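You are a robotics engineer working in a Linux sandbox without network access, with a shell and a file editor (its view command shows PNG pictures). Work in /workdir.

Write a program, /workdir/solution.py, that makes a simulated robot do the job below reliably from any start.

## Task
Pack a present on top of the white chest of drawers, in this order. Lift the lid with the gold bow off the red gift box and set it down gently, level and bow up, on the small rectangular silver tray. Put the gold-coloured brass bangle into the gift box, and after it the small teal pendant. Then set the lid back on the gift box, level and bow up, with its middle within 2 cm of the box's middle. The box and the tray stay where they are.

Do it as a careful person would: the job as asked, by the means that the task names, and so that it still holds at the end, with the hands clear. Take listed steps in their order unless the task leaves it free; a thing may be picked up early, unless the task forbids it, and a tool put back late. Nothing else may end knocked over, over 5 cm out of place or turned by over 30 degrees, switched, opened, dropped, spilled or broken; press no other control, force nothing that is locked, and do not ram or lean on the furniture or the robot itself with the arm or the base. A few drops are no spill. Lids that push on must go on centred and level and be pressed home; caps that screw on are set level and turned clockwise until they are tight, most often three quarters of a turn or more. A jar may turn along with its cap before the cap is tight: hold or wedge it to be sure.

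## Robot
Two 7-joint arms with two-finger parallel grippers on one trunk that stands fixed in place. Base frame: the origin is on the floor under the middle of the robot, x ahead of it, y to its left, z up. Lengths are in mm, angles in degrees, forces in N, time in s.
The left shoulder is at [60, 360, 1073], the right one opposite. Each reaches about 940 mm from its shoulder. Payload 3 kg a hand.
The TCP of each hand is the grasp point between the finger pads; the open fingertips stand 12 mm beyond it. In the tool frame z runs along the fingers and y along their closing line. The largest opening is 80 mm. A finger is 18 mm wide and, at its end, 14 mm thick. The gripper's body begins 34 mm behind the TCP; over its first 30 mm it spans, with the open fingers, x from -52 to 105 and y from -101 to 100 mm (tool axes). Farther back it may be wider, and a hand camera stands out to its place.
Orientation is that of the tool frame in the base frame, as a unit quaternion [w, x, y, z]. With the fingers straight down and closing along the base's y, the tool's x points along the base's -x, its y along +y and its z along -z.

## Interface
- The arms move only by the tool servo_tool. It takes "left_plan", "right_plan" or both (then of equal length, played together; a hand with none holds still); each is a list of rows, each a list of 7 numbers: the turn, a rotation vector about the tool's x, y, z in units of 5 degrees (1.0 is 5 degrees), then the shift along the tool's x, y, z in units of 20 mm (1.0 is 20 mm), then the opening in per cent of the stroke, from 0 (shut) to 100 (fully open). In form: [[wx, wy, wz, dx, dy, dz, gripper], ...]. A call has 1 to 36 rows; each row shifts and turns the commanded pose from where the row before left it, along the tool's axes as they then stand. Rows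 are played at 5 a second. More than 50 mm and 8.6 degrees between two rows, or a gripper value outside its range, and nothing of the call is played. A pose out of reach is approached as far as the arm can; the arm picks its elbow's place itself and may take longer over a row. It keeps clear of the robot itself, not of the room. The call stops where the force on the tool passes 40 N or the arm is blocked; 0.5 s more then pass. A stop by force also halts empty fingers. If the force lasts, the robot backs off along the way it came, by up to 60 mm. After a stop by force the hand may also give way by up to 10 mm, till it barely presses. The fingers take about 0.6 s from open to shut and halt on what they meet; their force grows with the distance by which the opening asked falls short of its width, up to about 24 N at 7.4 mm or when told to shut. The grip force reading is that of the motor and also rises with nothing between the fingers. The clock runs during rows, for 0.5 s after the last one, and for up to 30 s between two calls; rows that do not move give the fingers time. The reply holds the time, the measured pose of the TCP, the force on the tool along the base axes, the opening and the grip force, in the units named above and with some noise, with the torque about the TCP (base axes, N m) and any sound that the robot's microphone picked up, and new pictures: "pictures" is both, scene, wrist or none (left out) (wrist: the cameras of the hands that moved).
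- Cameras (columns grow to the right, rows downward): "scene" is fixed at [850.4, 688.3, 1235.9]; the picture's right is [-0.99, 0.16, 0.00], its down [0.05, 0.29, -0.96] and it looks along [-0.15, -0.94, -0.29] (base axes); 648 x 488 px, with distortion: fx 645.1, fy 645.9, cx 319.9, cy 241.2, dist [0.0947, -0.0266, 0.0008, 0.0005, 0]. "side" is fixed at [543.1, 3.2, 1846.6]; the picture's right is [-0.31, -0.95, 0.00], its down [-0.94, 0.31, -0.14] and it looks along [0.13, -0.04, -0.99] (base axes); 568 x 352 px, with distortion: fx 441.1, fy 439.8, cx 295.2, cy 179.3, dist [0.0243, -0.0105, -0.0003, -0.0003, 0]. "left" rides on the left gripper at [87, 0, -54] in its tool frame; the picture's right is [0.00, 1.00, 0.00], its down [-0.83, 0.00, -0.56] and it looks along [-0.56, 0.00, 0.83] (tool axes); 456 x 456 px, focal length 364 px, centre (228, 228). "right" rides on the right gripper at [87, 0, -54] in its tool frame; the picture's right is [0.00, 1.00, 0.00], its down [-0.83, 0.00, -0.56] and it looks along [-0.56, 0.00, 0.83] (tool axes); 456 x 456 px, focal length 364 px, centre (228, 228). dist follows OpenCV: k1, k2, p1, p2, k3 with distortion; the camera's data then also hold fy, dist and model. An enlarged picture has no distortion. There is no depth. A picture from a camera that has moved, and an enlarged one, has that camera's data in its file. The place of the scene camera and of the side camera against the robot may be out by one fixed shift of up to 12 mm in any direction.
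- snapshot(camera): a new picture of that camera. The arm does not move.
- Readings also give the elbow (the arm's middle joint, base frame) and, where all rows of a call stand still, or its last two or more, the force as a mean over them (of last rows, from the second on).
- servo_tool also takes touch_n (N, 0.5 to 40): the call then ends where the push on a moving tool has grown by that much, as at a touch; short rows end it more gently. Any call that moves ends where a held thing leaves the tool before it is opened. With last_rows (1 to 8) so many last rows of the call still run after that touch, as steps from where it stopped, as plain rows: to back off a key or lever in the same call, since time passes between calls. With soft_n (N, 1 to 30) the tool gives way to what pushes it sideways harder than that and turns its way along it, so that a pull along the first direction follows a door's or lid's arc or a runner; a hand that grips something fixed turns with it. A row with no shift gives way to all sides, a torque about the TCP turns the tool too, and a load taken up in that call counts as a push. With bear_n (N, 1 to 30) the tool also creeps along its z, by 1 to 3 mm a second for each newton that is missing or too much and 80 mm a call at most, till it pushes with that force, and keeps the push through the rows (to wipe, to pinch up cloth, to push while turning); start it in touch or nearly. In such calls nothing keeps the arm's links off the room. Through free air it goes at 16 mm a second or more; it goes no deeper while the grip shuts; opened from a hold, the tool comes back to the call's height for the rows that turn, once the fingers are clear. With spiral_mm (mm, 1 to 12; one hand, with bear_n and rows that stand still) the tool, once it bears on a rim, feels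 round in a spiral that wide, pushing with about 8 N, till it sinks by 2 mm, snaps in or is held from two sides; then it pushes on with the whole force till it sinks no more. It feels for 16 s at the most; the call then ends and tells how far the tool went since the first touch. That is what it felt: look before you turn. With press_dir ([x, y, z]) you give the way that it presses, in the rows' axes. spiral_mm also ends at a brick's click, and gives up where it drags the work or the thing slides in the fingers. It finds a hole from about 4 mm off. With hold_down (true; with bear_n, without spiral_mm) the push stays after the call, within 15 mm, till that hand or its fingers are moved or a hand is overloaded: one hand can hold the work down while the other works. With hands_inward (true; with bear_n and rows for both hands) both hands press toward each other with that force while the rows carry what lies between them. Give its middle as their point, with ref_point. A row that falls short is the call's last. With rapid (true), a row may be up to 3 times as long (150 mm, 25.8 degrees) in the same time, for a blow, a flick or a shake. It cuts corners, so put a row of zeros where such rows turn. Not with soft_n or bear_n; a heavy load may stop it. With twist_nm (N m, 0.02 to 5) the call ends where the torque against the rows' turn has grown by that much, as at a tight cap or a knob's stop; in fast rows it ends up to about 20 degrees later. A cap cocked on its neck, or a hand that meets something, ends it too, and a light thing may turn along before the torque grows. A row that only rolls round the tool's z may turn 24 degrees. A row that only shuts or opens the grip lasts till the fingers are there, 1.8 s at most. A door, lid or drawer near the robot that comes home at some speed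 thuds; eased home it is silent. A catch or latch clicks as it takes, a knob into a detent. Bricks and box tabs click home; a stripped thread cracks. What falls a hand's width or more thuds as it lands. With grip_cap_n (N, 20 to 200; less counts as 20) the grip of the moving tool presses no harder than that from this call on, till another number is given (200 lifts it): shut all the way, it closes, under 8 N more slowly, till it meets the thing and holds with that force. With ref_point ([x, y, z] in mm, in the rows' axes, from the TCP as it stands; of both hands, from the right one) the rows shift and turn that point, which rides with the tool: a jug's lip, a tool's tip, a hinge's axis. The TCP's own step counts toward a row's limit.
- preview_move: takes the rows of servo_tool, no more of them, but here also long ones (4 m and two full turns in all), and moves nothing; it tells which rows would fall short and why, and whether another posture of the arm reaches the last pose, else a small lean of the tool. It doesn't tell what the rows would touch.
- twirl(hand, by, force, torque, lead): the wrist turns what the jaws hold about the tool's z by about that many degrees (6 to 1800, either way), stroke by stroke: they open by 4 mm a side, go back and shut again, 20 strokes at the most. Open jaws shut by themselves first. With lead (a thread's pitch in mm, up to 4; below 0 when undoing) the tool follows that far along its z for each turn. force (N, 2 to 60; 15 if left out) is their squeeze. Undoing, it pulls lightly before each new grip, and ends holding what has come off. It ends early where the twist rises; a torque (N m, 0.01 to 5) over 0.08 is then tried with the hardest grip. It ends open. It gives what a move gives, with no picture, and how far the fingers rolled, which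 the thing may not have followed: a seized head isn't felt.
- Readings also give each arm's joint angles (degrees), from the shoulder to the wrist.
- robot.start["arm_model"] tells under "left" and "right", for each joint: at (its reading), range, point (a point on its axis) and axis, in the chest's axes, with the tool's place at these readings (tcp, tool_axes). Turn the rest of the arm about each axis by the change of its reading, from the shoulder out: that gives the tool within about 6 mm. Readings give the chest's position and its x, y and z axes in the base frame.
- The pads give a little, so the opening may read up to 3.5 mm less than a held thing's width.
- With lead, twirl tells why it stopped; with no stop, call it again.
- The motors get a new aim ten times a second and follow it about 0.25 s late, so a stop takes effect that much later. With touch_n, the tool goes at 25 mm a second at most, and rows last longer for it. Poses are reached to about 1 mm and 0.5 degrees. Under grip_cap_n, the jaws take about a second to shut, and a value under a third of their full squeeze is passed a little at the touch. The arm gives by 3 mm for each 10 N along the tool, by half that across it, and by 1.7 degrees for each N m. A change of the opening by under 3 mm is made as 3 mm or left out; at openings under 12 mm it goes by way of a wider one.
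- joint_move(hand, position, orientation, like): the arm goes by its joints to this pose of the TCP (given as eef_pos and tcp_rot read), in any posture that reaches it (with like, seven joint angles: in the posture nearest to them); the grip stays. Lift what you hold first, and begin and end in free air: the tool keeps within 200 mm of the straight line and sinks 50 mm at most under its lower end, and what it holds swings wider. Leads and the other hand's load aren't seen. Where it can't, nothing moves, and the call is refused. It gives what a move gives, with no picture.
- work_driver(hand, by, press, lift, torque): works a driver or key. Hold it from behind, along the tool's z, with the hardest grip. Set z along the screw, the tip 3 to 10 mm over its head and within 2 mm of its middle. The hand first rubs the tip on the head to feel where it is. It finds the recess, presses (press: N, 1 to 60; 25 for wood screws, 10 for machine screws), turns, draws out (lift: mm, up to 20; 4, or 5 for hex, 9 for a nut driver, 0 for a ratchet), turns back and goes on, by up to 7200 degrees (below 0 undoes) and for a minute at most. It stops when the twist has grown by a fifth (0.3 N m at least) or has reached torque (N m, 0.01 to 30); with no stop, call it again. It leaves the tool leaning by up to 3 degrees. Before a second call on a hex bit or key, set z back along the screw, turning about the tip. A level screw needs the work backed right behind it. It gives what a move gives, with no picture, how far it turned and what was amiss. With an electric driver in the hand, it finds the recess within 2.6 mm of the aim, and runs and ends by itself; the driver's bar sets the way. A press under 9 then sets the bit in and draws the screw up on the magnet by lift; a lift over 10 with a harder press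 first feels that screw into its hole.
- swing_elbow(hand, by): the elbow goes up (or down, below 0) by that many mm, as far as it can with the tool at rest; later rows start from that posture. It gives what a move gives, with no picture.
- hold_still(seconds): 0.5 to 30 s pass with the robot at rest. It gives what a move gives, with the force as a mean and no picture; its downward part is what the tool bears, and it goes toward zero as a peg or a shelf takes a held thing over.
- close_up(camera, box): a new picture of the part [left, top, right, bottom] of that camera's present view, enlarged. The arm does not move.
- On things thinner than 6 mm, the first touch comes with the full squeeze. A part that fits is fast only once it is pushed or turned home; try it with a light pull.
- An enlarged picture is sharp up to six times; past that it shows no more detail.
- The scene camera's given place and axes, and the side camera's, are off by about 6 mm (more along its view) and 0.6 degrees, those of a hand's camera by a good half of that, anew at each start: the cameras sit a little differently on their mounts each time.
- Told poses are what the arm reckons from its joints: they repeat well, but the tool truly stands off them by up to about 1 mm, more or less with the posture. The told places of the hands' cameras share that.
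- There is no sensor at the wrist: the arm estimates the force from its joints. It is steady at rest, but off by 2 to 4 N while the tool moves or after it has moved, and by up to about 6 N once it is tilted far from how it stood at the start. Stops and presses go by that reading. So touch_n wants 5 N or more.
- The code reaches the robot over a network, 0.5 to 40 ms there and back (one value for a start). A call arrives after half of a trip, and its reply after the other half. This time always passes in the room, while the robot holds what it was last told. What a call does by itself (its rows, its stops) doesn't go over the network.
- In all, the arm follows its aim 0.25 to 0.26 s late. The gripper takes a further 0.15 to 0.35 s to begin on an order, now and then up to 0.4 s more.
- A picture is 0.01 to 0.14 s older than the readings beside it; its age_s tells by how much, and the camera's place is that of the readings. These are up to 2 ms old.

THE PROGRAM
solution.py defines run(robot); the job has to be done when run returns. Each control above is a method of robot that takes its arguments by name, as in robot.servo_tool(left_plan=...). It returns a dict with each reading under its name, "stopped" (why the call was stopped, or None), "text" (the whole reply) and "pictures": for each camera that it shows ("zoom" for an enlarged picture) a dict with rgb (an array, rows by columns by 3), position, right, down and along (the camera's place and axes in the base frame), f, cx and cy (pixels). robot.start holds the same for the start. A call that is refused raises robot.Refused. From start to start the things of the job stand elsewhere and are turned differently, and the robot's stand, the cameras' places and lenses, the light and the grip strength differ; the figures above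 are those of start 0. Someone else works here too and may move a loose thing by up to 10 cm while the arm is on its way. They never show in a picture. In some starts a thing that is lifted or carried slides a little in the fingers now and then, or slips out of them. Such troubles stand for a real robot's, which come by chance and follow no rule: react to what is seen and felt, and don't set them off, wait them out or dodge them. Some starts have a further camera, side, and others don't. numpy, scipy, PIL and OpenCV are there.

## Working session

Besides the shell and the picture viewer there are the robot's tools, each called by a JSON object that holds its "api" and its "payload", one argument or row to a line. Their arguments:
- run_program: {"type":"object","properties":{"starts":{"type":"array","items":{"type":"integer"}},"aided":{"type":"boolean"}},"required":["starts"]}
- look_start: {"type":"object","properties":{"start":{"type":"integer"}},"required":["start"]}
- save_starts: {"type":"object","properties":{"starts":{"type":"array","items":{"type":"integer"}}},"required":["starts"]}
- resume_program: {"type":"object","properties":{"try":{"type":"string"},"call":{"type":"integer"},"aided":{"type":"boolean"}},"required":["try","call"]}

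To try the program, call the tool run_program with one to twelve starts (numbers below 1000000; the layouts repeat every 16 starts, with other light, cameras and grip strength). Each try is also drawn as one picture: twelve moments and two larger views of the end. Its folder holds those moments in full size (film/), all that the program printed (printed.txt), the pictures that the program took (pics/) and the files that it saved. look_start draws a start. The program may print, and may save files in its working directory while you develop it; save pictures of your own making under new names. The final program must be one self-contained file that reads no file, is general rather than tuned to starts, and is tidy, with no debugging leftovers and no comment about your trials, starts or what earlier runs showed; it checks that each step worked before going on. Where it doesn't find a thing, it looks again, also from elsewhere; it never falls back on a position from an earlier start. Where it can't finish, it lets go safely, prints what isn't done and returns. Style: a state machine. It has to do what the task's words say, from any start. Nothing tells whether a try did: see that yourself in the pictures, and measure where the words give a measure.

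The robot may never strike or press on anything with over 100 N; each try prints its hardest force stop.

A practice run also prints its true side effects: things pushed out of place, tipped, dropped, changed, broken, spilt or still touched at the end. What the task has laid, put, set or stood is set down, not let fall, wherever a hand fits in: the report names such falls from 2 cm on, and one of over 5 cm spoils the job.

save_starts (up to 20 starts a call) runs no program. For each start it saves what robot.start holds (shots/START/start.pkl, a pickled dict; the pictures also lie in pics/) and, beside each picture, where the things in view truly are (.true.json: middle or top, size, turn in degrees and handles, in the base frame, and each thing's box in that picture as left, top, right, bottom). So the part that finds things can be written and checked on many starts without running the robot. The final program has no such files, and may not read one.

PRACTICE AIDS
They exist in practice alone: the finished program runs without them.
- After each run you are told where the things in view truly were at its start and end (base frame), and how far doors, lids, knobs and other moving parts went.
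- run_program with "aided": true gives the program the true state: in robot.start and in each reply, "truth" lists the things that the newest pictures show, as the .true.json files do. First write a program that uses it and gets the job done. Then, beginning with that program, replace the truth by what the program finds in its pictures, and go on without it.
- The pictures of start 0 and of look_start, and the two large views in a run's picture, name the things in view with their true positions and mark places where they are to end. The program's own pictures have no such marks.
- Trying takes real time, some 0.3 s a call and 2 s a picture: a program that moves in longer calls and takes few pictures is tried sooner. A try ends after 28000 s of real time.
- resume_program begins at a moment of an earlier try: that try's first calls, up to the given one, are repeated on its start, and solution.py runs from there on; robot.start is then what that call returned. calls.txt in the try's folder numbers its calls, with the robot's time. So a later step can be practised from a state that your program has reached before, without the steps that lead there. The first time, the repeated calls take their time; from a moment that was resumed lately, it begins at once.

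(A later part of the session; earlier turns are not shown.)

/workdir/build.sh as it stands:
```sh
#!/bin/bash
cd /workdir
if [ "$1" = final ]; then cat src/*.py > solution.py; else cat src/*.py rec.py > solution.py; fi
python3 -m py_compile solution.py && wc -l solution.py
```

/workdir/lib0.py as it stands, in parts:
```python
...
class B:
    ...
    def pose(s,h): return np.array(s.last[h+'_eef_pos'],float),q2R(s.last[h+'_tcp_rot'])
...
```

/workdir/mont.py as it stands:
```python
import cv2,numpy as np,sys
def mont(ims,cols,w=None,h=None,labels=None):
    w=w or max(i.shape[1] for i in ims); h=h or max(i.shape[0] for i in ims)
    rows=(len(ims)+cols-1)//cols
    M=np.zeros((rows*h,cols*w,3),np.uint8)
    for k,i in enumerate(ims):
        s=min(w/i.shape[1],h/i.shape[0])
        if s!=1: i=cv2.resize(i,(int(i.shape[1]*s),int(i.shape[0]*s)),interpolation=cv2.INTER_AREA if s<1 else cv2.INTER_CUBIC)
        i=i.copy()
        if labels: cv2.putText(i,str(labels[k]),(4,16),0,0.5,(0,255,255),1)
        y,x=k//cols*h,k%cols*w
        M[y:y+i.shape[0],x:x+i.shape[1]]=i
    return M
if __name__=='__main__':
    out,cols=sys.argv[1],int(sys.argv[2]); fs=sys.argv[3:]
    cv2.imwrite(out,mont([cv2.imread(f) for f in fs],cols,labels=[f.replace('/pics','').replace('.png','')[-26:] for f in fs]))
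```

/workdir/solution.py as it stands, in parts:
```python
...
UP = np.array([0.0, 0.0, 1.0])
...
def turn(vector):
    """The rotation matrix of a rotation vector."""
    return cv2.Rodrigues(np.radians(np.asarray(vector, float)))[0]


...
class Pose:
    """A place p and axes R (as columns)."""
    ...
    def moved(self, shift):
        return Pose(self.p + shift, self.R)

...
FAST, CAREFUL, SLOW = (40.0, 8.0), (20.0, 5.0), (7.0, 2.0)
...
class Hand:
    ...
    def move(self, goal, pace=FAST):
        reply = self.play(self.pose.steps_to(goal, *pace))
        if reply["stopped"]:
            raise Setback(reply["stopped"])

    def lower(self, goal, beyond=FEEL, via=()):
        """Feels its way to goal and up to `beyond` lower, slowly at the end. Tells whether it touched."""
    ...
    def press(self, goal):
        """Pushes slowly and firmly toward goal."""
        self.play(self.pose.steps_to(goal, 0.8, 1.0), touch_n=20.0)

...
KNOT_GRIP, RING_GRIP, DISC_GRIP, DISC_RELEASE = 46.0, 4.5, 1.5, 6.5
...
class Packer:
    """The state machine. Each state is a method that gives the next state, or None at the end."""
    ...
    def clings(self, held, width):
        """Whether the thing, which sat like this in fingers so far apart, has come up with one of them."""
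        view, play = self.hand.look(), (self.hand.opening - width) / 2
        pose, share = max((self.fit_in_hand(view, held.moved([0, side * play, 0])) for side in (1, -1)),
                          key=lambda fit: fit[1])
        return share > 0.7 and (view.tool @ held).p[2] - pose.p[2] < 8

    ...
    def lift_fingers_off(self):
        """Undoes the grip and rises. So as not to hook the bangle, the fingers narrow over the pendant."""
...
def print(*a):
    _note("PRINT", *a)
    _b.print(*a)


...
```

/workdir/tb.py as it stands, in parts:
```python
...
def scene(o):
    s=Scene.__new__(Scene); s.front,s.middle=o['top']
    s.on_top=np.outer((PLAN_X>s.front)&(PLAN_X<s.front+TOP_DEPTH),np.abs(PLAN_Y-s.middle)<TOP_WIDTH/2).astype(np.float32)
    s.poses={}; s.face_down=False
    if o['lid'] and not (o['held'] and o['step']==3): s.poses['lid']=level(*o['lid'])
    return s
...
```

```bash
cd /workdir && cut -c1-150 runs/037_start169/trace.txt | sed -n '40,85p'; echo ...; grep -n "STATE\|PRINT" runs/037_start169/trace.txt | cut -c1-60 | head -70 | paste - - - 
```

```text
PRINT Setback: the fingers met something over the lid
STATE recover 0
      #29 r t=53 n=1 [749.8, 30.7, 950.4] op 38.2 F[1, -1, 1] q[28, 45, 3, 73, -12, 49, -146] 
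STATE search 0
      #30 r t=54 n=1 [749.6, 30.5, 969.0] op 38.2 F[2, 0, 0] q[28, 44, 3, 72, -12, 51, -147] 
      #31 r t=55 n=4 [715.6, 11.4, 970.9] op 38.2 F[0, -2, 2] q[18, 32, 12, 101, -15, 18, -170] 
      #32 r t=57 n=2 [715.5, 11.3, 971.3] op 79.8 F[1, 1, 2] q[18, 32, 12, 101, -15, 18, -170] 
      #33 r t=58 n=1 [715.5, 11.3, 971.2] op 79.8 F[1, 1, 1] q[18, 32, 12, 101, -15, 18, -170] PIC 
    locate lid -> [750.6, 31.3, 866.0] yaw -0.1 tilt 0.0   nfit 2 [750.7, 31.4, 865.9] yaw -0.1 tilt 0.2 0.79 1.00 | [750.6, 31.3, 865.9] yaw -0.1 til
STATE choose 0
    plan lid right score 34 lean 15 head 3
STATE approach 0
      #34 r t=59 n=2 [715.5, 11.3, 971.3] op 37.5 F[1, 1, 2] q[18, 32, 12, 101, -15, 18, -170] 
      #35 r t=61 n=4 [704.3, 28.4, 970.7] op 37.5 F[2, 1, 2] q[29, 35, 4, 86, -13, 46, -143] 
      #36 r t=62 n=1 [704.4, 28.6, 971.0] op 37.5 F[2, 2, 2] q[29, 35, 4, 86, -13, 46, -143] PIC 
    locate lid -> [750.7, 31.1, 866.0] yaw -0.1 tilt 0.0   nfit 2 [750.7, 31.1, 865.9] yaw -0.1 tilt 0.2 0.77 1.00 | [750.7, 31.1, 865.9] yaw -0.1 til
      #37 r t=63 n=2 [749.4, 30.9, 970.2] op 37.5 F[0, -2, 2] q[28, 44, 5, 72, -13, 52, -146] 
      #38 r t=64 n=1 [750.6, 30.7, 957.9] op 37.5 F[-1, 0, 2] q[28, 45, 4, 72, -13, 50, -146] 
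      #39 r t=64 n=1 [750.5, 30.7, 958.1] op 37.5 F[0, -1, 2] q[28, 45, 4, 72, -13, 50, -146] PIC 
    locate lid -> [751.0, 30.8, 866.0] yaw -0.1 tilt 0.0   nfit 2 [751.0, 30.9, 865.1] yaw -0.1 tilt 0.4 0.81 0.84 | [751.0, 30.8, 865.3] yaw -0.1 til
STATE grasp 0
      #40 r t=65 n=1 [749.2, 30.8, 958.5] op 37.5 F[1, -1, 2] q[28, 44, 4, 73, -13, 50, -146] 
      #41 r t=70 n=23 [750.7, 31.0, 915.5] op 37.5 F[2, 0, 2] q[29, 48, 2, 73, -12, 46, -146] 
      #42 r t=72 n=2 [750.7, 31.0, 915.7] op 16.6 F[2, 0, 1] q[29, 48, 3, 73, -12, 46, -146] 
STATE pick_up 0
      #43 r t=73 n=6 [750.5, 31.3, 958.0] op 16.3 F[2, 0, 1] q[28, 45, 3, 72, -12, 50, -147] 
      #44 r t=74 n=1 [750.4, 31.3, 957.6] op 16.3 F[2, 0, 2] q[28, 45, 3, 72, -12, 50, -147] PIC 
    still_held True held [-13.    0.1  48.7]   nfit 2 [750.4, 31.2, 907.2] yaw -0.6 tilt 0.3 0.98 0.44 | [750.4, 31.2, 907.2] yaw -0.6 tilt 0.3 0.98 0
STATE leave_box 0
      #45 r t=75 n=2 [715.0, 28.3, 958.2] op 16.3 F[2, 0, 2] q[29, 38, 4, 84, -13, 46, -144] 
      #46 r t=76 n=1 [715.2, 28.4, 958.7] op 16.3 F[2, 0, 0] q[29, 38, 4, 84, -13, 46, -144] PIC 
    still_held True held [-13.   -0.   48.7]   nfit 2 [715.2, 28.4, 908.3] yaw -0.5 tilt 0.5 0.95 0.54 | [715.2, 28.4, 908.3] yaw -0.5 tilt 0.5 0.95 0
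    box_is_gone False nfit 2 [750.8, 30.9, 860.1] yaw -0.0 tilt 0.0 1.00 0.48
STATE carry 0
      #47 r t=78 n=8 [594.3, 97.3, 957.8] op 16.3 F[1, 1, 1] q[25, 28, 18, 102, -13, 36, -173] 
      #48 r t=79 n=1 [594.4, 97.0, 957.8] op 16.3 F[2, 0, 2] q[25, 28, 18, 102, -13, 36, -173] PIC 
    still_held True held [-12.7  -0.2  48.5]   nfit 2 [594.5, 97.0, 907.6] yaw 37.4 tilt 0.4 0.99 0.71 | [594.5, 97.0, 907.7] yaw 37.4 tilt 0.4 0.99 0
STATE set_down 0
      #49 r t=81 n=5 [663.1, 160.3, 958.2] op 16.3 F[1, 1, 2] q[30, 46, 15, 72, -14, 49, -175] 
      #50 r t=82 n=1 [664.7, 160.8, 939.3] op 16.3 F[1, 1, 2] q[30, 48, 15, 72, -14, 48, -176] 
      #51 r t=83 n=1 [664.6, 160.6, 938.6] op 16.3 F[1, 2, 2] q[30, 48, 15, 72, -14, 48, -176] PIC 
    still_held True held [-12.6  -0.1  48.7]   nfit 2 [664.6, 160.0, 888.3] yaw 38.7 tilt 0.3 0.99 0.71 | [664.6, 160.0, 888.3] yaw 38.7 tilt 0.3 0.99
      #52 r t=84 n=1 [664.4, 160.6, 939.3] op 16.3 F[2, 2, 2] q[31, 47, 15, 72, -14, 48, -174] 
      #53 r t=88 n=26 [663.8, 159.7, 918.9] op 16.3 F[3, -1, 3] q[30, 49, 15, 73, -15, 45, -175] STOP stopped in row 20 (right hand): the force on the
      #54 r t=90 n=2 [663.8, 159.8, 919.1] op 38.4 F[1, -1, 4] q[30, 49, 15, 73, -15, 46, -175] 
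      #55 r t=91 n=3 [664.0, 159.8, 939.0] op 38.4 F[1, 0, 2] q[30, 47, 15, 72, -14, 48, -175] 
...
5:STATE survey 0	26:STATE choose 0	28:STATE approach 0
37:STATE grasp 0	40:PRINT Setback: the fingers met something over the lid	41:STATE recover 0
43:STATE search 0	49:STATE choose 0	51:STATE approach 0
60:STATE grasp 0	64:STATE pick_up 0	68:STATE leave_box 0
73:STATE carry 0	77:STATE set_down 0	86:STATE check 0
91:STATE search 0	97:STATE survey 0	121:STATE choose 0
122:STATE search 0	139:STATE choose 0	141:STATE approach 0
146:STATE search 0	151:STATE survey 0	175:STATE choose 0
176:STATE search 0	181:STATE choose 0	183:STATE approach 0
189:STATE search 0	194:STATE survey 0	218:STATE choose 0
219:STATE search 0	237:STATE choose 0	239:STATE approach 0
244:STATE search 0	249:STATE choose 0	251:STATE approach 0
260:STATE grasp 0	264:STATE pick_up 0	269:STATE carry 0
274:STATE set_down 0	283:STATE check 0	288:STATE choose 0
291:STATE approach 1	301:STATE choose 1	303:STATE approach 1
312:STATE grasp 1	316:STATE pick_up 1	320:STATE carry 1
326:STATE set_down 1	334:STATE check 1	341:STATE choose 1
343:STATE approach 2	349:STATE choose 2	351:STATE approach 2
360:STATE choose 2	362:STATE approach 2	368:STATE choose 2
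370:STATE approach 2	379:STATE grasp 2	384:STATE pick_up 2
388:STATE carry 2	395:STATE set_down 2	405:STATE check 2
413:STATE choose 2	415:STATE approach 3	425:STATE grasp 3
429:STATE pick_up 3	433:STATE carry 3	439:STATE set_down 3
447:STATE check 3		
```

```bash
cd /workdir && cut -c1-170 runs/037_start169/trace.txt | sed -n '236,290p'; cat pic.py; ls runs/037_start169 runs/037_start169/film
```

```text
    locate lid -> [705.4, 18.3, 889.6] yaw -4.6 tilt 9.1   nfit 32 [737.9, 36.9, 890.3] yaw 70.5 tilt 0.8 0.00 0.68 | [737.1, 38.9, 866.0] yaw 69.6 tilt 0.0 0.06 0.94
STATE choose 0
    plan lid right score 34 lean 22 head -1
STATE approach 0
      #158 r t=262 n=2 [712.0, -10.8, 969.5] op 38.2 F[1, 0, 2] q[61, 35, -35, 102, 8, 22, -153] 
      #159 r t=263 n=2 [653.4, 13.7, 994.6] op 38.2 F[2, 1, 2] q[61, 25, -31, 107, 12, 30, -152] 
      #160 r t=264 n=1 [653.7, 13.3, 994.9] op 38.2 F[2, 2, 2] q[61, 25, -30, 107, 12, 31, -152] PIC 
    locate lid -> None   nfit 34 [656.7, 41.9, 862.6] yaw 72.8 tilt 2.2 0.09 1.00 | [657.5, 41.6, 860.0] yaw 73.9 tilt 0.0 0.06 1.00
STATE search 0
      #161 r t=265 n=2 [666.1, 14.5, 970.2] op 38.2 F[2, 0, 4] q[67, 31, -37, 109, 6, 20, -151] 
      #162 r t=267 n=2 [666.0, 14.7, 969.9] op 80.0 F[1, 1, 4] q[67, 31, -37, 109, 6, 20, -151] 
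      #163 r t=268 n=1 [666.0, 14.8, 969.9] op 80.0 F[1, 2, 4] q[67, 31, -37, 109, 6, 20, -151] PIC 
    locate lid -> [674.4, 24.5, 879.5] yaw -3.6 tilt 18.7   nfit 4 [674.4, 24.5, 879.5] yaw -3.6 tilt 18.7 0.81 1.00 | [672.0, 27.4, 860.0] yaw -3.7 tilt 0.0 0.30 1.00
STATE choose 0
    plan lid right score 34 lean 34 head -0
STATE approach 0
      #164 r t=270 n=2 [666.0, 14.8, 969.9] op 38.4 F[1, 2, 4] q[67, 31, -37, 109, 6, 20, -151] 
      #165 r t=271 n=2 [611.9, 23.5, 982.2] op 38.4 F[0, -1, 2] q[85, 28, -50, 119, -3, 16, -135] 
      #166 r t=271 n=1 [611.9, 23.4, 982.1] op 38.4 F[-1, 0, 1] q[84, 28, -50, 119, -3, 17, -135] PIC 
    locate lid -> [674.0, 24.6, 879.8] yaw -3.4 tilt 18.8   nfit 2 [674.0, 24.6, 879.8] yaw -3.4 tilt 18.8 0.80 1.00 | [673.7, 21.3, 860.0] yaw -4.1 tilt 0.0 0.26 1.00
      #167 r t=272 n=2 [657.2, 23.9, 969.4] op 38.4 F[2, -2, 3] q[75, 33, -44, 110, 3, 18, -141] 
      #168 r t=273 n=1 [656.9, 24.3, 947.1] op 38.4 F[2, -1, 4] q[73, 35, -42, 111, 3, 15, -140] 
      #169 r t=274 n=1 [656.8, 24.4, 947.3] op 38.4 F[2, -1, 3] q[73, 35, -42, 111, 3, 15, -140] PIC 
    locate lid -> [674.0, 24.4, 879.2] yaw -3.4 tilt 19.2   nfit 2 [674.0, 24.4, 879.2] yaw -3.4 tilt 19.2 0.82 0.71 | [672.8, 25.5, 860.0] yaw -3.9 tilt 0.0 0.33 0.76
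STATE grasp 0
      #170 r t=275 n=1 [656.6, 23.9, 947.4] op 38.4 F[1, -1, 3] q[74, 36, -43, 111, 3, 14, -139] 
      #171 r t=278 n=14 [655.4, 24.5, 927.1] op 38.4 F[3, 0, 5] q[72, 37, -41, 111, 3, 13, -139] 
      #172 r t=280 n=2 [655.4, 24.6, 927.3] op 15.4 F[3, 0, 6] q[72, 37, -41, 111, 3, 13, -139] 
STATE pick_up 0
      #173 r t=282 n=10 [672.1, 24.3, 944.6] op 15.4 F[3, -1, 1] q[56, 35, -27, 95, 10, 40, -152] 
      #174 r t=283 n=3 [672.1, 24.1, 965.0] op 15.4 F[4, -1, 1] q[57, 34, -27, 95, 9, 42, -151] 
      #175 r t=284 n=1 [672.1, 24.1, 964.7] op 15.4 F[4, -1, 1] q[57, 34, -27, 95, 9, 42, -151] PIC 
    still_held True held [-11.3  -0.2  49.8]   nfit 2 [674.0, 24.4, 913.7] yaw -0.8 tilt 0.3 0.95 0.60 | [674.0, 24.4, 913.7] yaw -0.8 tilt 0.3 0.95 0.60
STATE carry 0
      #176 r t=286 n=7 [583.6, 106.1, 964.9] op 15.4 F[3, -1, 3] q[58, 27, -17, 103, 8, 37, -177] 
      #177 r t=287 n=1 [583.6, 106.6, 958.8] op 15.4 F[2, 2, 5] q[57, 28, -17, 103, 9, 35, -177] 
      #178 r t=288 n=1 [583.5, 106.7, 958.8] op 15.4 F[2, 2, 4] q[57, 28, -17, 103, 9, 35, -177] PIC 
    still_held True held [-11.2  -0.3  49.6]   nfit 2 [585.2, 108.1, 908.0] yaw 33.0 tilt 0.4 1.00 0.76 | [585.2, 108.1, 908.0] yaw 33.0 tilt 0.4 1.00 0.76
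STATE set_down 0
      #179 r t=290 n=5 [661.4, 158.5, 958.4] op 15.4 F[1, -1, 2] q[52, 45, -16, 74, 12, 48, -178] 
      #180 r t=291 n=1 [662.6, 159.6, 939.8] op 15.4 F[1, -1, 2] q[52, 47, -16, 74, 11, 46, -178] 
      #181 r t=291 n=1 [662.4, 159.4, 939.4] op 15.4 F[2, 0, 2] q[52, 47, -16, 74, 11, 46, -178] PIC 
    still_held True held [-11.3  -0.2  49.7]   nfit 2 [664.2, 160.1, 888.4] yaw 33.1 tilt 0.5 0.99 0.76 | [664.2, 160.1, 888.4] yaw 33.1 tilt 0.5 0.99 0.76
      #182 r t=292 n=1 [662.7, 158.0, 940.5] op 15.4 F[2, 2, 3] q[52, 46, -15, 74, 12, 46, -179] 
      #183 r t=296 n=26 [662.4, 159.7, 920.1] op 15.4 F[2, -1, 4] q[52, 48, -15, 74, 12, 44, -178] STOP stopped in row 16 (right hand): the force on the tool changed by a
      #184 r t=298 n=2 [662.4, 159.7, 920.1] op 38.4 F[2, -1, 4] q[52, 48, -15, 74, 12, 44, -178] 
      #185 r t=299 n=3 [662.5, 159.0, 939.8] op 38.4 F[-1, -2, 3] q[52, 46, -15, 74, 11, 46, -178] 
STATE check 0
      #186 r t=300 n=1 [662.3, 158.8, 959.4] op 38.4 F[1, -1, 0] q[51, 45, -14, 74, 10, 48, -178] 
      #187 r t=301 n=2 [625.8, 134.2, 960.6] op 38.4 F[3, 0, 1] q[54, 36, -15, 89, 9, 42, -177] 
      #188 r t=302 n=1 [625.8, 134.2, 960.6] op 38.4 F[2, 0, 1] q[54, 36, -15, 89, 9, 42, -177] PIC 
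    locate lid -> [664.6, 161.0, 869.0] yaw 33.2 tilt 0.0   nfit 2 [664.7, 161.1, 869.1] yaw 33.2 tilt 0.5 0.76 1.00 | [664.6, 161.0, 869.0] yaw 33.2 tilt 0.0 0.76 1.00
STATE choose 0
    plan bangle right score -4 lean 45 head 15
    plan bangle right score 22 lean 30 head 8
import pickle,sys,cv2,numpy as np
from mont import mont
# pic.py cols scale crop run:call ...
cols,sc=int(sys.argv[1]),float(sys.argv[2]); crop=eval(sys.argv[3]); ims=[];C={}
for a in sys.argv[4:]:
    run,c=a.split(':'); L=C.setdefault(run,None) or pickle.load(open('runs/%s/log.pkl'%run,'rb')); C[run]=L
    P=L[int(c)][2]['pictures']; im=list(P.values())[0]['rgb'][...,::-1]
    if crop: im=im[crop[1]:crop[3],crop[0]:crop[2]]
    ims.append(cv2.resize(np.ascontiguousarray(im),None,fx=sc,fy=sc,interpolation=cv2.INTER_CUBIC))
cv2.imwrite('v/a.png',mont(ims,cols,labels=[a[-12:] for a in sys.argv[4:]]))
runs/037_start169:
calls.txt
film
film.png
log.pkl
pics
printed.txt
solution.py
trace.txt

runs/037_start169/film:
00_0s.png
01_22s.png
02_48s.png
03_70s.png
04_93s.png
05_120s.png
06_154s.png
07_196s.png
08_259s.png
09_326s.png
10_408s.png
11_501s.png
```

```bash
cd /workdir && grep -n "PIC" runs/037_start169/trace.txt | cut -c1-80 | awk '{print $2,$4,$6,$7,$8,$10}' | sed -n '12,50p' | paste - - ; python3 pic.py 4 0.9 None 037_start169:51 037_start169:58 037_start169:157 037_start169:160 037_start169:163 037_start169:166 037_start169:169 037_start169:175
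```

```text
#44 t=74 [750.4, 31.3, 957.6] 16.3	#46 t=76 [715.2, 28.4, 958.7] 16.3
#48 t=79 [594.4, 97.0, 957.8] 16.3	#51 t=83 [664.6, 160.6, 938.6] 16.3
#58 t=93 [631.2, 129.1, 959.5] 38.4	#62 t=98 [633.5, 134.3, 970.1] 80.0
#67 t=106 [650.2, 450.0, 1245.1] 80.0	#69 t=108 [650.7, 259.6, 1244.8] 80.0
#71 t=110 [650.1, 70.4, 1244.8] 80.0	#75 t=116 [649.9, -450.0, 1244.7] 80.0
#77 t=118 [651.1, -259.9, 1245.6] 80.0	#79 t=121 [649.7, -70.0, 1244.9] 80.0
#83 t=139 [714.4, 25.9, 969.4] 80.0	#86 t=143 [632.8, 133.9, 969.6] 80.0
#89 t=146 [578.9, -30.7, 969.3] 80.0	#92 t=150 [715.5, -27.9, 970.1] 80.0
#95 t=156 [664.8, 1.7, 981.9] 38.4	#98 t=159 [672.1, 2.3, 970.1] 80.0
#103 t=166 [650.0, 450.2, 1245.1] 80.0	#105 t=169 [650.0, 260.6, 1244.4] 80.0
#107 t=171 [650.7, 69.8, 1244.6] 80.0	#111 t=177 [650.1, -449.9, 1244.8] 80.0
#113 t=179 [650.8, -259.8, 1244.8] 80.0	#115 t=181 [650.1, -70.5, 1245.0] 80.0
#119 t=198 [718.7, 9.4, 969.0] 80.0	#123 t=203 [664.4, 39.0, 972.6] 37.7
#126 t=206 [671.9, 42.4, 969.7] 79.6	#131 t=214 [649.9, 449.8, 1245.4] 80.0
#133 t=216 [649.5, 259.8, 1244.2] 80.0	#135 t=218 [649.9, 69.7, 1244.9] 80.0
#139 t=224 [650.8, -449.9, 1245.2] 79.6	#141 t=227 [649.1, -259.8, 1244.6] 79.6
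#143 t=229 [649.9, -70.1, 1244.9] 79.6	#147 t=247 [716.5, 10.3, 967.7] 79.6
#151 t=251 [625.5, 149.1, 970.5] 79.6	#154 t=256 [572.9, -14.3, 970.5] 79.6
#157 t=260 [712.0, -10.8, 969.6] 79.6	#160 t=264 [653.7, 13.3, 994.9] 38.2
#163 t=268 [666.0, 14.8, 969.9] 80.0	
```

View /workdir/v/a.png

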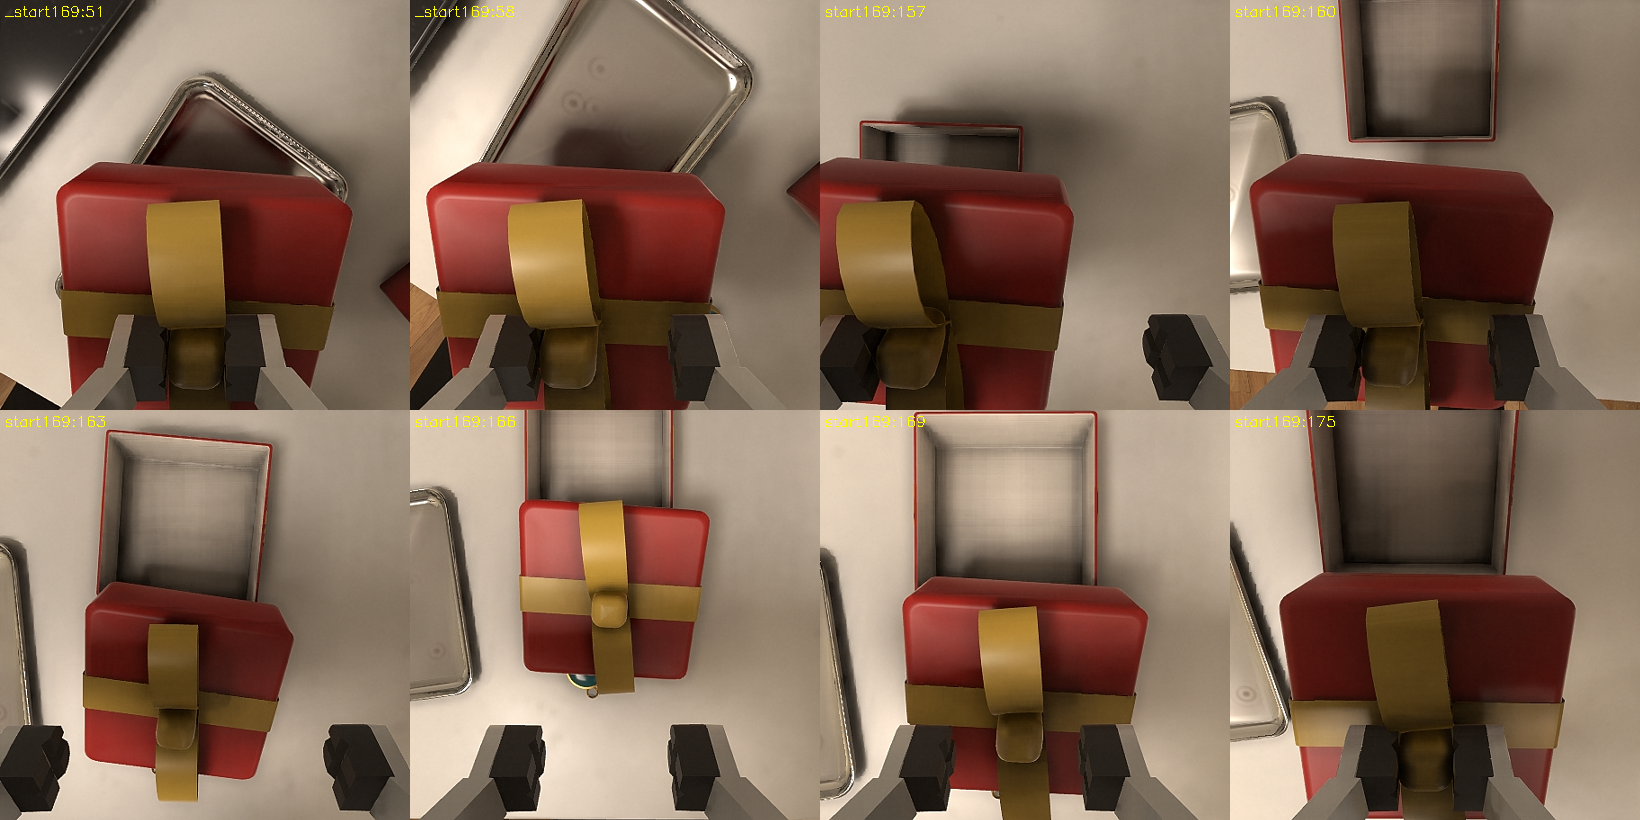

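```bash
cd /workdir && grep -h "plan lid" runs/03[347]_*/trace.txt | awk '{print $7}' | sort -n | uniq -c | paste -s; cat > rec_free.py <<'EOF'


def _about(self, point, vector):
    R = turn(vector)
    return Pose(point + R @ (self.hand.pose.p - point), R @ self.hand.pose.R)


def _let_go(self):
    if self.held is None:
        return
    hand, seat, held, width = self.hand, self.hand.pose, self.held, self.hand.opening
    self.scene.poses[self.name], self.held = seat @ held, None
    knot = (seat @ held)([0, 0, KNOT_GRIP])
    self.lift_fingers_off()
    for trial in _TRIALS:
        if not self.clings(held, width):
            break
        print("clings; trying", trial)
        hand.lower(seat)
        if trial == "press":
            hand.press(seat.moved(-UP * 6))
        elif trial == "pitch":
            hand.move(_about(self, knot, seat.R[:, 1] * 15), SLOW)
        elif trial == "pitch-":
            hand.move(_about(self, knot, seat.R[:, 1] * -15), SLOW)
        elif trial == "roll":
            hand.press(_about(self, knot, seat.R[:, 0] * 10))
            hand.press(_about(self, knot, seat.R[:, 0] * -20))
        hand.move(seat.moved(UP * 20), SLOW)
    else:
        self.clings(held, width)
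    raise SystemExit


_TRIALS = ["press", "pitch", "pitch-", "roll"]
Packer.let_go = _let_go
_run = run


def run(robot):
    try:
        _run(robot)
    except SystemExit:
        pass
EOF
./build.sh && cat rec_free.py >> solution.py; cat v/resume.txt
```

```text
     12 15	      1 16	     17 20	      1 22	     14 25	      1 27	     14 30	      1 31	      2 34	     11 35	      6 39	      4 42
1857 solution.py
/workdir/runs/037_start169
```

{"api": "resume_program", "payload": {
  "try": "037_start169",
  "call": 53
}}

```text
start 169: the program ran to its end; ended at 144 s after 20 calls; force stops 0; side effects: none; picture: runs/039_start169/film.png
truly, at the start (base frame, mm): box lid middle [749.0, 31.0, 892.0], turned 180.0 degrees; silver tray top [664.0, 163.0, 864.0], turned 8.0 degrees; brass bangle middle [931.0, -103.0, 868.0], turned -39.0 degrees; gift box middle [749.0, 31.0, 876.0], turned 180.0 degrees; teal resin pendant middle [616.0, 40.0, 863.0], turned 103.0 degrees; rubber stamp middle [620.0, -194.0, 899.0], turned -90.0 degrees; kitchen scale tare button middle [584.0, 275.0, 879.0], slid to -0.0 (shut 0.0, open 2.0); ink pad middle [670.0, -314.0, 868.0], turned -90.0 degrees; bottom right small parts cabinet drawer middle [915.0, -146.0, 1160.0], slid to 0.0 (shut 0.0, open 125.0); kitchen scale middle [670.0, 330.0, 869.0], turned -90.0 degrees; middle right small parts cabinet drawer middle [915.0, -146.0, 1257.0], slid to 0.0 (shut 0.0, open 125.0); silver display tray middle [664.0, 163.0, 864.0], turned 8.0 degrees; bottom third small parts cabinet drawer middle [915.0, -49.0, 1160.0], slid to 0.0 (shut 0.0, open 125.0); middle third small parts cabinet drawer middle [915.0, -49.0, 1257.0], slid to 0.0 (shut 0.0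, open 125.0); pencil middle [883.0, -374.0, 949.0], turned -29.0 degrees; bottom second small parts cabinet drawer middle [915.0, 48.0, 1160.0], slid to 0.0 (shut 0.0, open 125.0)
truly, at the end (base frame, mm): box lid middle [660.0, 167.0, 895.0], turned -140.0 degrees; silver tray top [662.0, 162.0, 864.0], turned 8.0 degrees; brass bangle middle [931.0, -103.0, 868.0], turned -39.0 degrees; gift box middle [749.0, 31.0, 876.0], turned 180.0 degrees; teal resin pendant middle [616.0, 40.0, 863.0], turned 103.0 degrees; silver display tray middle [662.0, 162.0, 864.0], turned 8.0 degrees; kitchen scale tare button middle [584.0, 275.0, 879.0], slid to -0.0 (shut 0.0, open 2.0); kitchen scale middle [670.0, 330.0, 869.0], turned -90.0 degrees; top chest drawer middle [691.0, 0.0, 730.0], slid to 0.0 (shut 0.0, open 373.0); order card middle [920.0, 250.0, 860.0], turned 180.0 degrees; bottom left small parts cabinet drawer middle [915.0, 145.0, 1160.0], slid to 0.0 (shut 0.0, open 125.0); order card middle [920.0, 390.0, 860.0], turned 180.0 degrees; bottom second small parts cabinet drawer middle [915.0, 48.0, 1160.0], slid to 0.0 (shut 0.0, open 125.0); rubber stamp middle [620.0, -194.0, 899.0], turned -90.0 degrees; bottom third small parts cabinet drawer middle [915.0, -49.0, 1160.0], slid to 0.0 (shut 0.0, open 125.0); middle left small parts cabinet drawer middle [915.0, 145.0, 1257.0], slid to 0.0 (shut 0.0, open 125.0)
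truly, parts that move: kitchen scale tare button slides from 0 (shut) to 2 (open) mm: -0 at the start, -0 to -0 on the way, -0 at the end; bottom right small parts cabinet drawer slides from 0 (shut) to 125 (open) mm: 0 at the start, 0 to 0 on the way, 0 at the end; middle right small parts cabinet drawer slides from 0 (shut) to 125 (open) mm: 0 at the start, 0 to 0 on the way, 0 at the end; bottom third small parts cabinet drawer slides from 0 (shut) to 125 (open) mm: 0 at the start, 0 to 0 on the way, 0 at the end; middle third small parts cabinet drawer slides from 0 (shut) to 125 (open) mm: 0 at the start, 0 to 0 on the way, 0 at the end; bottom second small parts cabinet drawer slides from 0 (shut) to 125 (open) mm: 0 at the start, 0 to 0 on the way, 0 at the end; top chest drawer slides from 0 (shut) to 373 (open) mm: 0 at the start, 0 to 0 on the way, 0 at the end; bottom left small parts cabinet drawer slides from 0 (shut) to 125 (open) mm: 0 at the start, 0 to 0 on the way, 0 at the end
Setback: the fingers met something over the lid
clings; trying press
clings; trying pitch
clings; trying pitch-
clings; trying roll
```

```bash
cd /workdir && sed -n '/#53 /,$p' runs/039_start169/trace.txt | cut -c1-125; python3 pic.py 3 1.0 None $(grep PIC runs/039_start169/trace.txt | tail -6 | awk '{print "039_start169:" substr($1,2)}')
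```

```text
      #53 r t=88 n=26 [663.8, 159.7, 918.9] op 16.3 F[3, -1, 3] q[30, 49, 15, 73, -15, 45, -175] STOP stopped in row 20 (righ
      #54 r t=100 n=2 [663.8, 159.8, 919.2] op 38.2 F[2, 0, 3] q[30, 49, 15, 73, -15, 46, -175] 
      #55 r t=101 n=3 [663.9, 160.0, 938.9] op 38.2 F[-1, 0, 2] q[30, 47, 15, 72, -15, 48, -175] 
      #56 r t=102 n=1 [663.9, 160.0, 938.7] op 38.2 F[-1, 0, 2] q[30, 47, 15, 72, -15, 48, -175] PIC 
    clings True at 888.4   nfit 5 [669.8, 152.4, 889.5] yaw 39.3 tilt 1.0 0.27 0.67 | [669.9, 152.3, 889.3] yaw 39.3 tilt 1.0
PRINT clings; trying press
      #57 r t=107 n=26 [663.8, 159.8, 918.7] op 38.4 F[0, 0, 3] q[30, 49, 16, 74, -15, 45, -175] STOP stopped in row 20 (righ
      #58 r t=109 n=8 [663.8, 159.8, 918.1] op 38.4 F[-2, 0, 11] q[29, 49, 16, 74, -15, 45, -175] 
      #59 r t=110 n=3 [663.6, 159.4, 933.7] op 38.2 F[2, 0, 2] q[30, 48, 15, 73, -15, 48, -174] 
      #60 r t=111 n=1 [663.6, 159.5, 933.5] op 38.2 F[2, 0, 2] q[30, 48, 15, 73, -15, 48, -174] PIC 
    clings True at 883.2   nfit 5 [670.1, 151.2, 884.0] yaw 39.1 tilt 0.9 0.30 0.68 | [669.9, 151.5, 884.3] yaw 39.1 tilt 0.7
PRINT clings; trying pitch
      #61 r t=115 n=24 [663.9, 160.0, 918.9] op 38.2 F[1, 1, 4] q[30, 49, 16, 74, -15, 45, -175] STOP stopped in row 18 (righ
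      #62 r t=117 n=8 [662.5, 158.9, 918.6] op 38.2 F[-1, 0, 4] q[29, 44, 14, 88, -20, 20, -170] 
      #63 r t=119 n=8 [663.6, 160.0, 938.9] op 38.2 F[0, 1, 2] q[29, 47, 17, 73, -15, 47, -175] 
      #64 r t=120 n=1 [663.9, 159.9, 938.8] op 38.2 F[0, 1, 2] q[29, 47, 17, 73, -15, 47, -175] PIC 
    clings True at 888.5   nfit 5 [670.6, 152.4, 890.0] yaw 38.3 tilt 1.9 0.00 0.64 | [666.8, 152.6, 890.0] yaw 39.2 tilt 2.0
PRINT clings; trying pitch-
      #65 r t=124 n=26 [664.2, 159.2, 919.1] op 38.2 F[1, 0, 6] q[29, 49, 17, 73, -16, 46, -174] STOP stopped in row 18 (righ
      #66 r t=126 n=8 [664.9, 159.7, 921.2] op 38.2 F[-1, 1, 5] q[34, 64, 16, 42, -14, 76, -178] 
      #67 r t=128 n=8 [663.3, 158.8, 935.8] op 38.2 F[1, 1, 2] q[29, 48, 17, 73, -16, 47, -174] 
      #68 r t=129 n=1 [663.1, 159.2, 935.7] op 38.2 F[2, 1, 2] q[29, 48, 17, 73, -16, 47, -174] PIC 
    clings True at 885.4   nfit 5 [670.4, 150.8, 885.4] yaw 38.1 tilt 0.1 0.00 0.71 | [670.8, 151.1, 884.4] yaw 37.4 tilt 0.7
PRINT clings; trying roll
      #69 r t=135 n=25 [663.3, 160.1, 912.4] op 38.2 F[3, -1, 4] q[29, 49, 17, 73, -17, 45, -174] 
      #70 r t=137 n=10 [663.4, 159.4, 915.2] op 38.0 F[0, 0, 10] q[22, 51, 24, 73, -10, 45, -181] 
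      #71 r t=142 n=21 [662.4, 160.3, 915.7] op 38.2 F[-1, 0, 10] q[35, 49, 11, 73, -24, 47, -166] 
      #72 r t=144 n=5 [663.8, 159.2, 934.2] op 38.2 F[1, 1, 2] q[28, 48, 18, 73, -17, 47, -174] 
      #73 r t=144 n=1 [663.8, 159.2, 934.2] op 38.2 F[1, 1, 2] q[28, 48, 18, 73, -17, 47, -174] PIC 
    clings False at 883.9   nfit 6 [672.1, 151.3, 884.4] yaw 36.2 tilt 1.3 0.08 0.72 | [671.8, 155.1, 886.6] yaw 34.1 tilt 1.
```

View /workdir/v/a.png

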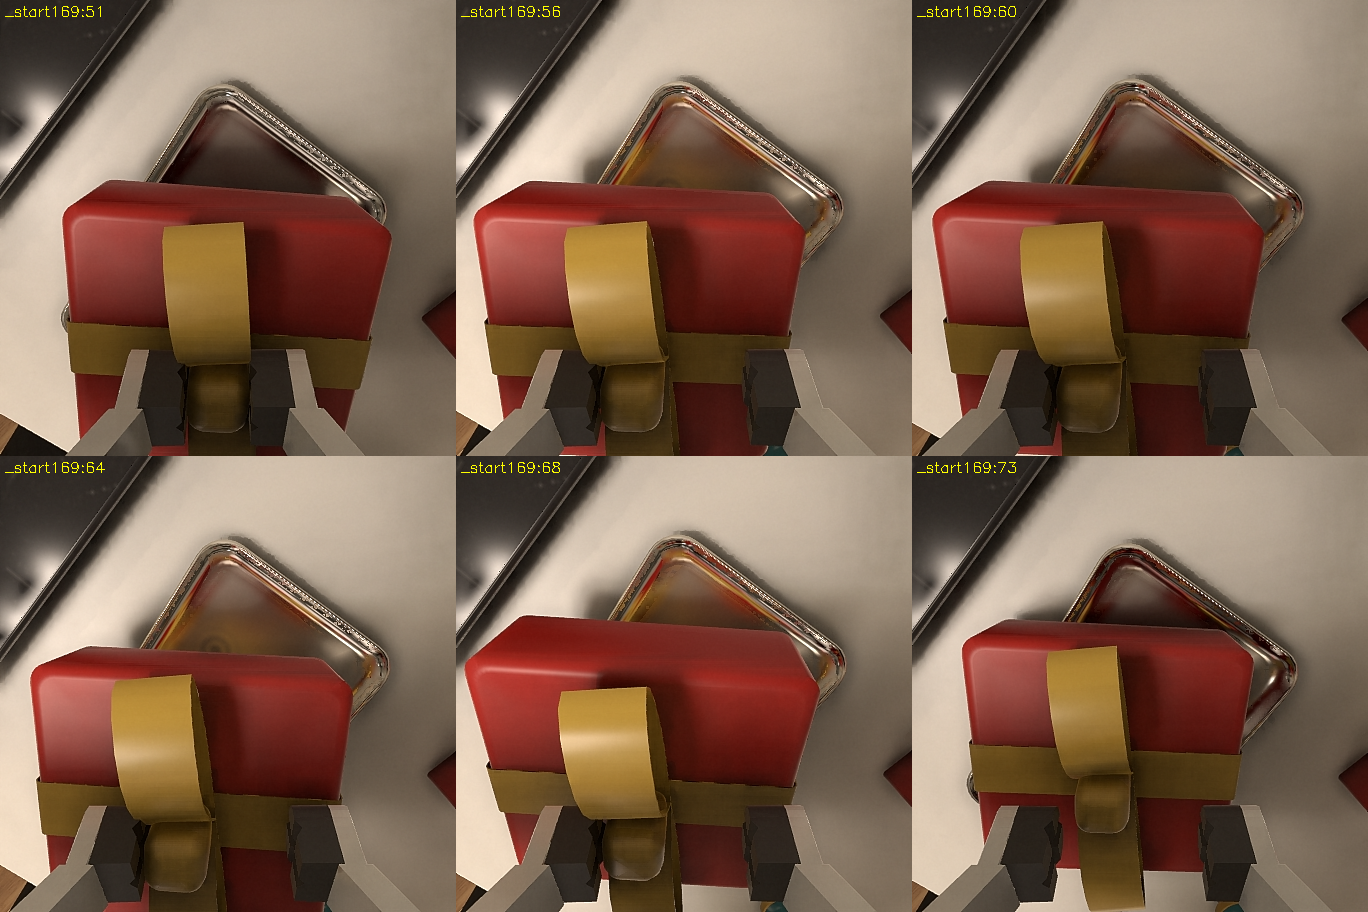

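```bash
cd /workdir && sed -i 's/^_TRIALS = .*/_TRIALS = ["roll", "roll", "roll"]/' rec_free.py && ./build.sh && cat rec_free.py >> solution.py
```

```text
1857 solution.py
```

{"api": "resume_program", "payload": {
  "try": "037_start169",
  "call": 53
}}

```text
start 169: the program ran to its end; ended at 143 s after 18 calls; force stops 0; side effects: gift box lid is still touched; picture: runs/040_start169/film.png
truly, at the start (base frame, mm): box lid middle [749.0, 31.0, 892.0], turned 180.0 degrees; silver tray top [664.0, 163.0, 864.0], turned 8.0 degrees; brass bangle middle [931.0, -103.0, 868.0], turned -39.0 degrees; gift box middle [749.0, 31.0, 876.0], turned 180.0 degrees; teal resin pendant middle [616.0, 40.0, 863.0], turned 103.0 degrees; rubber stamp middle [620.0, -194.0, 899.0], turned -90.0 degrees; kitchen scale tare button middle [584.0, 275.0, 879.0], slid to -0.0 (shut 0.0, open 2.0); ink pad middle [670.0, -314.0, 868.0], turned -90.0 degrees; bottom right small parts cabinet drawer middle [915.0, -146.0, 1160.0], slid to 0.0 (shut 0.0, open 125.0); kitchen scale middle [670.0, 330.0, 869.0], turned -90.0 degrees; middle right small parts cabinet drawer middle [915.0, -146.0, 1257.0], slid to 0.0 (shut 0.0, open 125.0); silver display tray middle [664.0, 163.0, 864.0], turned 8.0 degrees; bottom third small parts cabinet drawer middle [915.0, -49.0, 1160.0], slid to 0.0 (shut 0.0, open 125.0); middle third small parts cabinet drawer middle [915.0, -49.0, 1257.0], slid to 0.0 (shut 0.0, open 125.0); pencil middle [883.0, -374.0, 949.0], turned -29.0 degrees; bottom second small parts cabinet drawer middle [915.0, 48.0, 1160.0], slid to 0.0 (shut 0.0, open 125.0)
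truly, at the end (base frame, mm): box lid middle [659.0, 167.0, 913.0], turned -140.0 degrees; brass bangle middle [931.0, -103.0, 868.0], turned -39.0 degrees; gift box middle [749.0, 31.0, 876.0], turned 180.0 degrees; teal resin pendant middle [616.0, 40.0, 863.0], turned 103.0 degrees; silver display tray middle [662.0, 163.0, 864.0], turned 8.0 degrees; kitchen scale tare button middle [584.0, 275.0, 879.0], slid to -0.0 (shut 0.0, open 2.0); kitchen scale middle [670.0, 330.0, 869.0], turned -90.0 degrees; top chest drawer middle [691.0, 0.0, 730.0], slid to 0.0 (shut 0.0, open 373.0); order card middle [920.0, 250.0, 860.0], turned 180.0 degrees; bottom left small parts cabinet drawer middle [915.0, 145.0, 1160.0], slid to 0.0 (shut 0.0, open 125.0); order card middle [920.0, 390.0, 860.0], turned 180.0 degrees; bottom second small parts cabinet drawer middle [915.0, 48.0, 1160.0], slid to 0.0 (shut 0.0, open 125.0); rubber stamp middle [620.0, -194.0, 899.0], turned -90.0 degrees; bottom third small parts cabinet drawer middle [915.0, -49.0, 1160.0], slid to 0.0 (shut 0.0, open 125.0); middle left small parts cabinet drawer middle [915.0, 145.0, 1257.0], slid to 0.0 (shut 0.0, open 125.0); second chest drawer middle [690.0, 0.0, 552.0], slid to 0.0 (shut 0.0, open 373.0)
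truly, parts that move: kitchen scale tare button slides from 0 (shut) to 2 (open) mm: -0 at the start, -0 to -0 on the way, -0 at the end; bottom right small parts cabinet drawer slides from 0 (shut) to 125 (open) mm: 0 at the start, 0 to 0 on the way, 0 at the end; middle right small parts cabinet drawer slides from 0 (shut) to 125 (open) mm: 0 at the start, 0 to 0 on the way, 0 at the end; bottom third small parts cabinet drawer slides from 0 (shut) to 125 (open) mm: 0 at the start, 0 to 0 on the way, 0 at the end; middle third small parts cabinet drawer slides from 0 (shut) to 125 (open) mm: 0 at the start, 0 to 0 on the way, 0 at the end; bottom second small parts cabinet drawer slides from 0 (shut) to 125 (open) mm: 0 at the start, 0 to 0 on the way, 0 at the end; top chest drawer slides from 0 (shut) to 373 (open) mm: 0 at the start, 0 to 0 on the way, 0 at the end; bottom left small parts cabinet drawer slides from 0 (shut) to 125 (open) mm: 0 at the start, 0 to 0 on the way, 0 at the end
Setback: the fingers met something over the lid
clings; trying roll
clings; trying roll
clings; trying roll
```

```bash
cd /workdir && sed -n '/#53 /,$p' runs/040_start169/trace.txt | grep -v clings | cut -c1-75 | head -12; sed -i 's/^_TRIALS = .*/_TRIALS = ["press", "press", "pitch-", "pitch-", "pitch-"]/; s/hand.press(seat.moved(-UP \* 6))/hand.play(hand.pose.steps_to(seat.moved(-UP * 22), 0.8, 1.0), touch_n=28.0)/' rec_free.py && ./build.sh && cat rec_free.py >> solution.py
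```

```text
      #53 r t=88 n=26 [663.8, 159.7, 918.9] op 16.3 F[3, -1, 3] q[30, 49, 1
      #54 r t=100 n=2 [663.8, 159.8, 919.2] op 38.2 F[2, 0, 4] q[30, 49, 15
      #55 r t=102 n=3 [664.1, 160.1, 939.4] op 38.2 F[0, -1, 3] q[30, 47, 1
      #56 r t=102 n=1 [664.0, 160.1, 939.0] op 38.2 F[0, -1, 3] q[30, 47, 1
      #57 r t=107 n=26 [663.6, 159.4, 918.7] op 38.4 F[-1, 0, 3] q[30, 48, 
      #58 r t=109 n=10 [664.1, 158.7, 918.9] op 38.2 F[1, 1, 1] q[23, 50, 2
      #59 r t=114 n=21 [663.2, 160.8, 921.8] op 38.2 F[0, -1, 8] q[36, 48, 
      #60 r t=116 n=5 [663.5, 160.0, 936.4] op 38.2 F[0, 1, 0] q[29, 48, 16
      #61 r t=116 n=1 [663.7, 159.7, 936.1] op 38.2 F[-1, 2, 0] q[29, 48, 1
      #62 r t=120 n=25 [663.1, 159.1, 919.1] op 38.2 F[0, 2, 4] q[29, 49, 1
      #63 r t=123 n=11 [663.9, 158.2, 918.2] op 38.2 F[-1, 1, 4] q[23, 50, 
      #64 r t=127 n=20 [663.0, 160.0, 921.8] op 38.0 F[1, -1, 7] q[35, 48, 
1857 solution.py
```

{"api": "resume_program", "payload": {
  "try": "037_start169",
  "call": 53
}}

```text
start 169: the program ran to its end; ended at 142 s after 19 calls; force stops 0; side effects: none; picture: runs/041_start169/film.png
truly, at the start (base frame, mm): box lid middle [749.0, 31.0, 892.0], turned 180.0 degrees; silver tray top [664.0, 163.0, 864.0], turned 8.0 degrees; brass bangle middle [931.0, -103.0, 868.0], turned -39.0 degrees; gift box middle [749.0, 31.0, 876.0], turned 180.0 degrees; teal resin pendant middle [616.0, 40.0, 863.0], turned 103.0 degrees; rubber stamp middle [620.0, -194.0, 899.0], turned -90.0 degrees; kitchen scale tare button middle [584.0, 275.0, 879.0], slid to -0.0 (shut 0.0, open 2.0); ink pad middle [670.0, -314.0, 868.0], turned -90.0 degrees; bottom right small parts cabinet drawer middle [915.0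, -146.0, 1160.0], slid to 0.0 (shut 0.0, open 125.0); kitchen scale middle [670.0, 330.0, 869.0], turned -90.0 degrees; middle right small parts cabinet drawer middle [915.0, -146.0, 1257.0], slid to 0.0 (shut 0.0, open 125.0); silver display tray middle [664.0, 163.0, 864.0], turned 8.0 degrees; bottom third small parts cabinet drawer middle [915.0, -49.0, 1160.0], slid to 0.0 (shut 0.0, open 125.0); middle third small parts cabinet drawer middle [915.0, -49.0, 1257.0], slid to 0.0 (shut 0.0, open 125.0); pencil middle [883.0, -374.0, 949.0], turned -29.0 degrees; bottom second small parts cabinet drawer middle [915.0, 48.0, 1160.0], slid to 0.0 (shut 0.0, open 125.0)
truly, at the end (base frame, mm): box lid middle [658.0, 168.0, 895.0], turned -140.0 degrees; silver tray top [661.0, 163.0, 864.0], turned 8.0 degrees; brass bangle middle [931.0, -103.0, 868.0], turned -39.0 degrees; gift box middle [749.0, 31.0, 876.0], turned 180.0 degrees; teal resin pendant middle [616.0, 40.0, 863.0], turned 103.0 degrees; silver display tray middle [661.0, 163.0, 864.0], turned 8.0 degrees; kitchen scale tare button middle [584.0, 275.0, 879.0], slid to -0.0 (shut 0.0, open 2.0); kitchen scale middle [670.0, 330.0, 869.0], turned -90.0 degrees; top chest drawer middle [691.0, 0.0, 730.0], slid to 0.0 (shut 0.0, open 373.0); order card middle [920.0, 250.0, 860.0], turned 180.0 degrees; bottom left small parts cabinet drawer middle [915.0, 145.0, 1160.0], slid to 0.0 (shut 0.0, open 125.0); order card middle [920.0, 390.0, 860.0], turned 180.0 degrees; bottom second small parts cabinet drawer middle [915.0, 48.0, 1160.0], slid to 0.0 (shut 0.0, open 125.0); rubber stamp middle [620.0, -194.0, 899.0], turned -90.0 degrees; bottom third small parts cabinet drawer middle [915.0, -49.0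, 1160.0], slid to 0.0 (shut 0.0, open 125.0); middle left small parts cabinet drawer middle [915.0, 145.0, 1257.0], slid to 0.0 (shut 0.0, open 125.0)
truly, parts that move: kitchen scale tare button slides from 0 (shut) to 2 (open) mm: -0 at the start, -0 to -0 on the way, -0 at the end; bottom right small parts cabinet drawer slides from 0 (shut) to 125 (open) mm: 0 at the start, 0 to 0 on the way, 0 at the end; middle right small parts cabinet drawer slides from 0 (shut) to 125 (open) mm: 0 at the start, 0 to 0 on the way, 0 at the end; bottom third small parts cabinet drawer slides from 0 (shut) to 125 (open) mm: 0 at the start, 0 to 0 on the way, 0 at the end; middle third small parts cabinet drawer slides from 0 (shut) to 125 (open) mm: 0 at the start, 0 to 0 on the way, 0 at the end; bottom second small parts cabinet drawer slides from 0 (shut) to 125 (open) mm: 0 at the start, 0 to 0 on the way, 0 at the end; top chest drawer slides from 0 (shut) to 373 (open) mm: 0 at the start, 0 to 0 on the way, 0 at the end; bottom left small parts cabinet drawer slides from 0 (shut) to 125 (open) mm: 0 at the start, 0 to 0 on the way, 0 at the end
Setback: the fingers met something over the lid
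clings; trying press
clings; trying press
clings; trying pitch-
clings; trying pitch-
```

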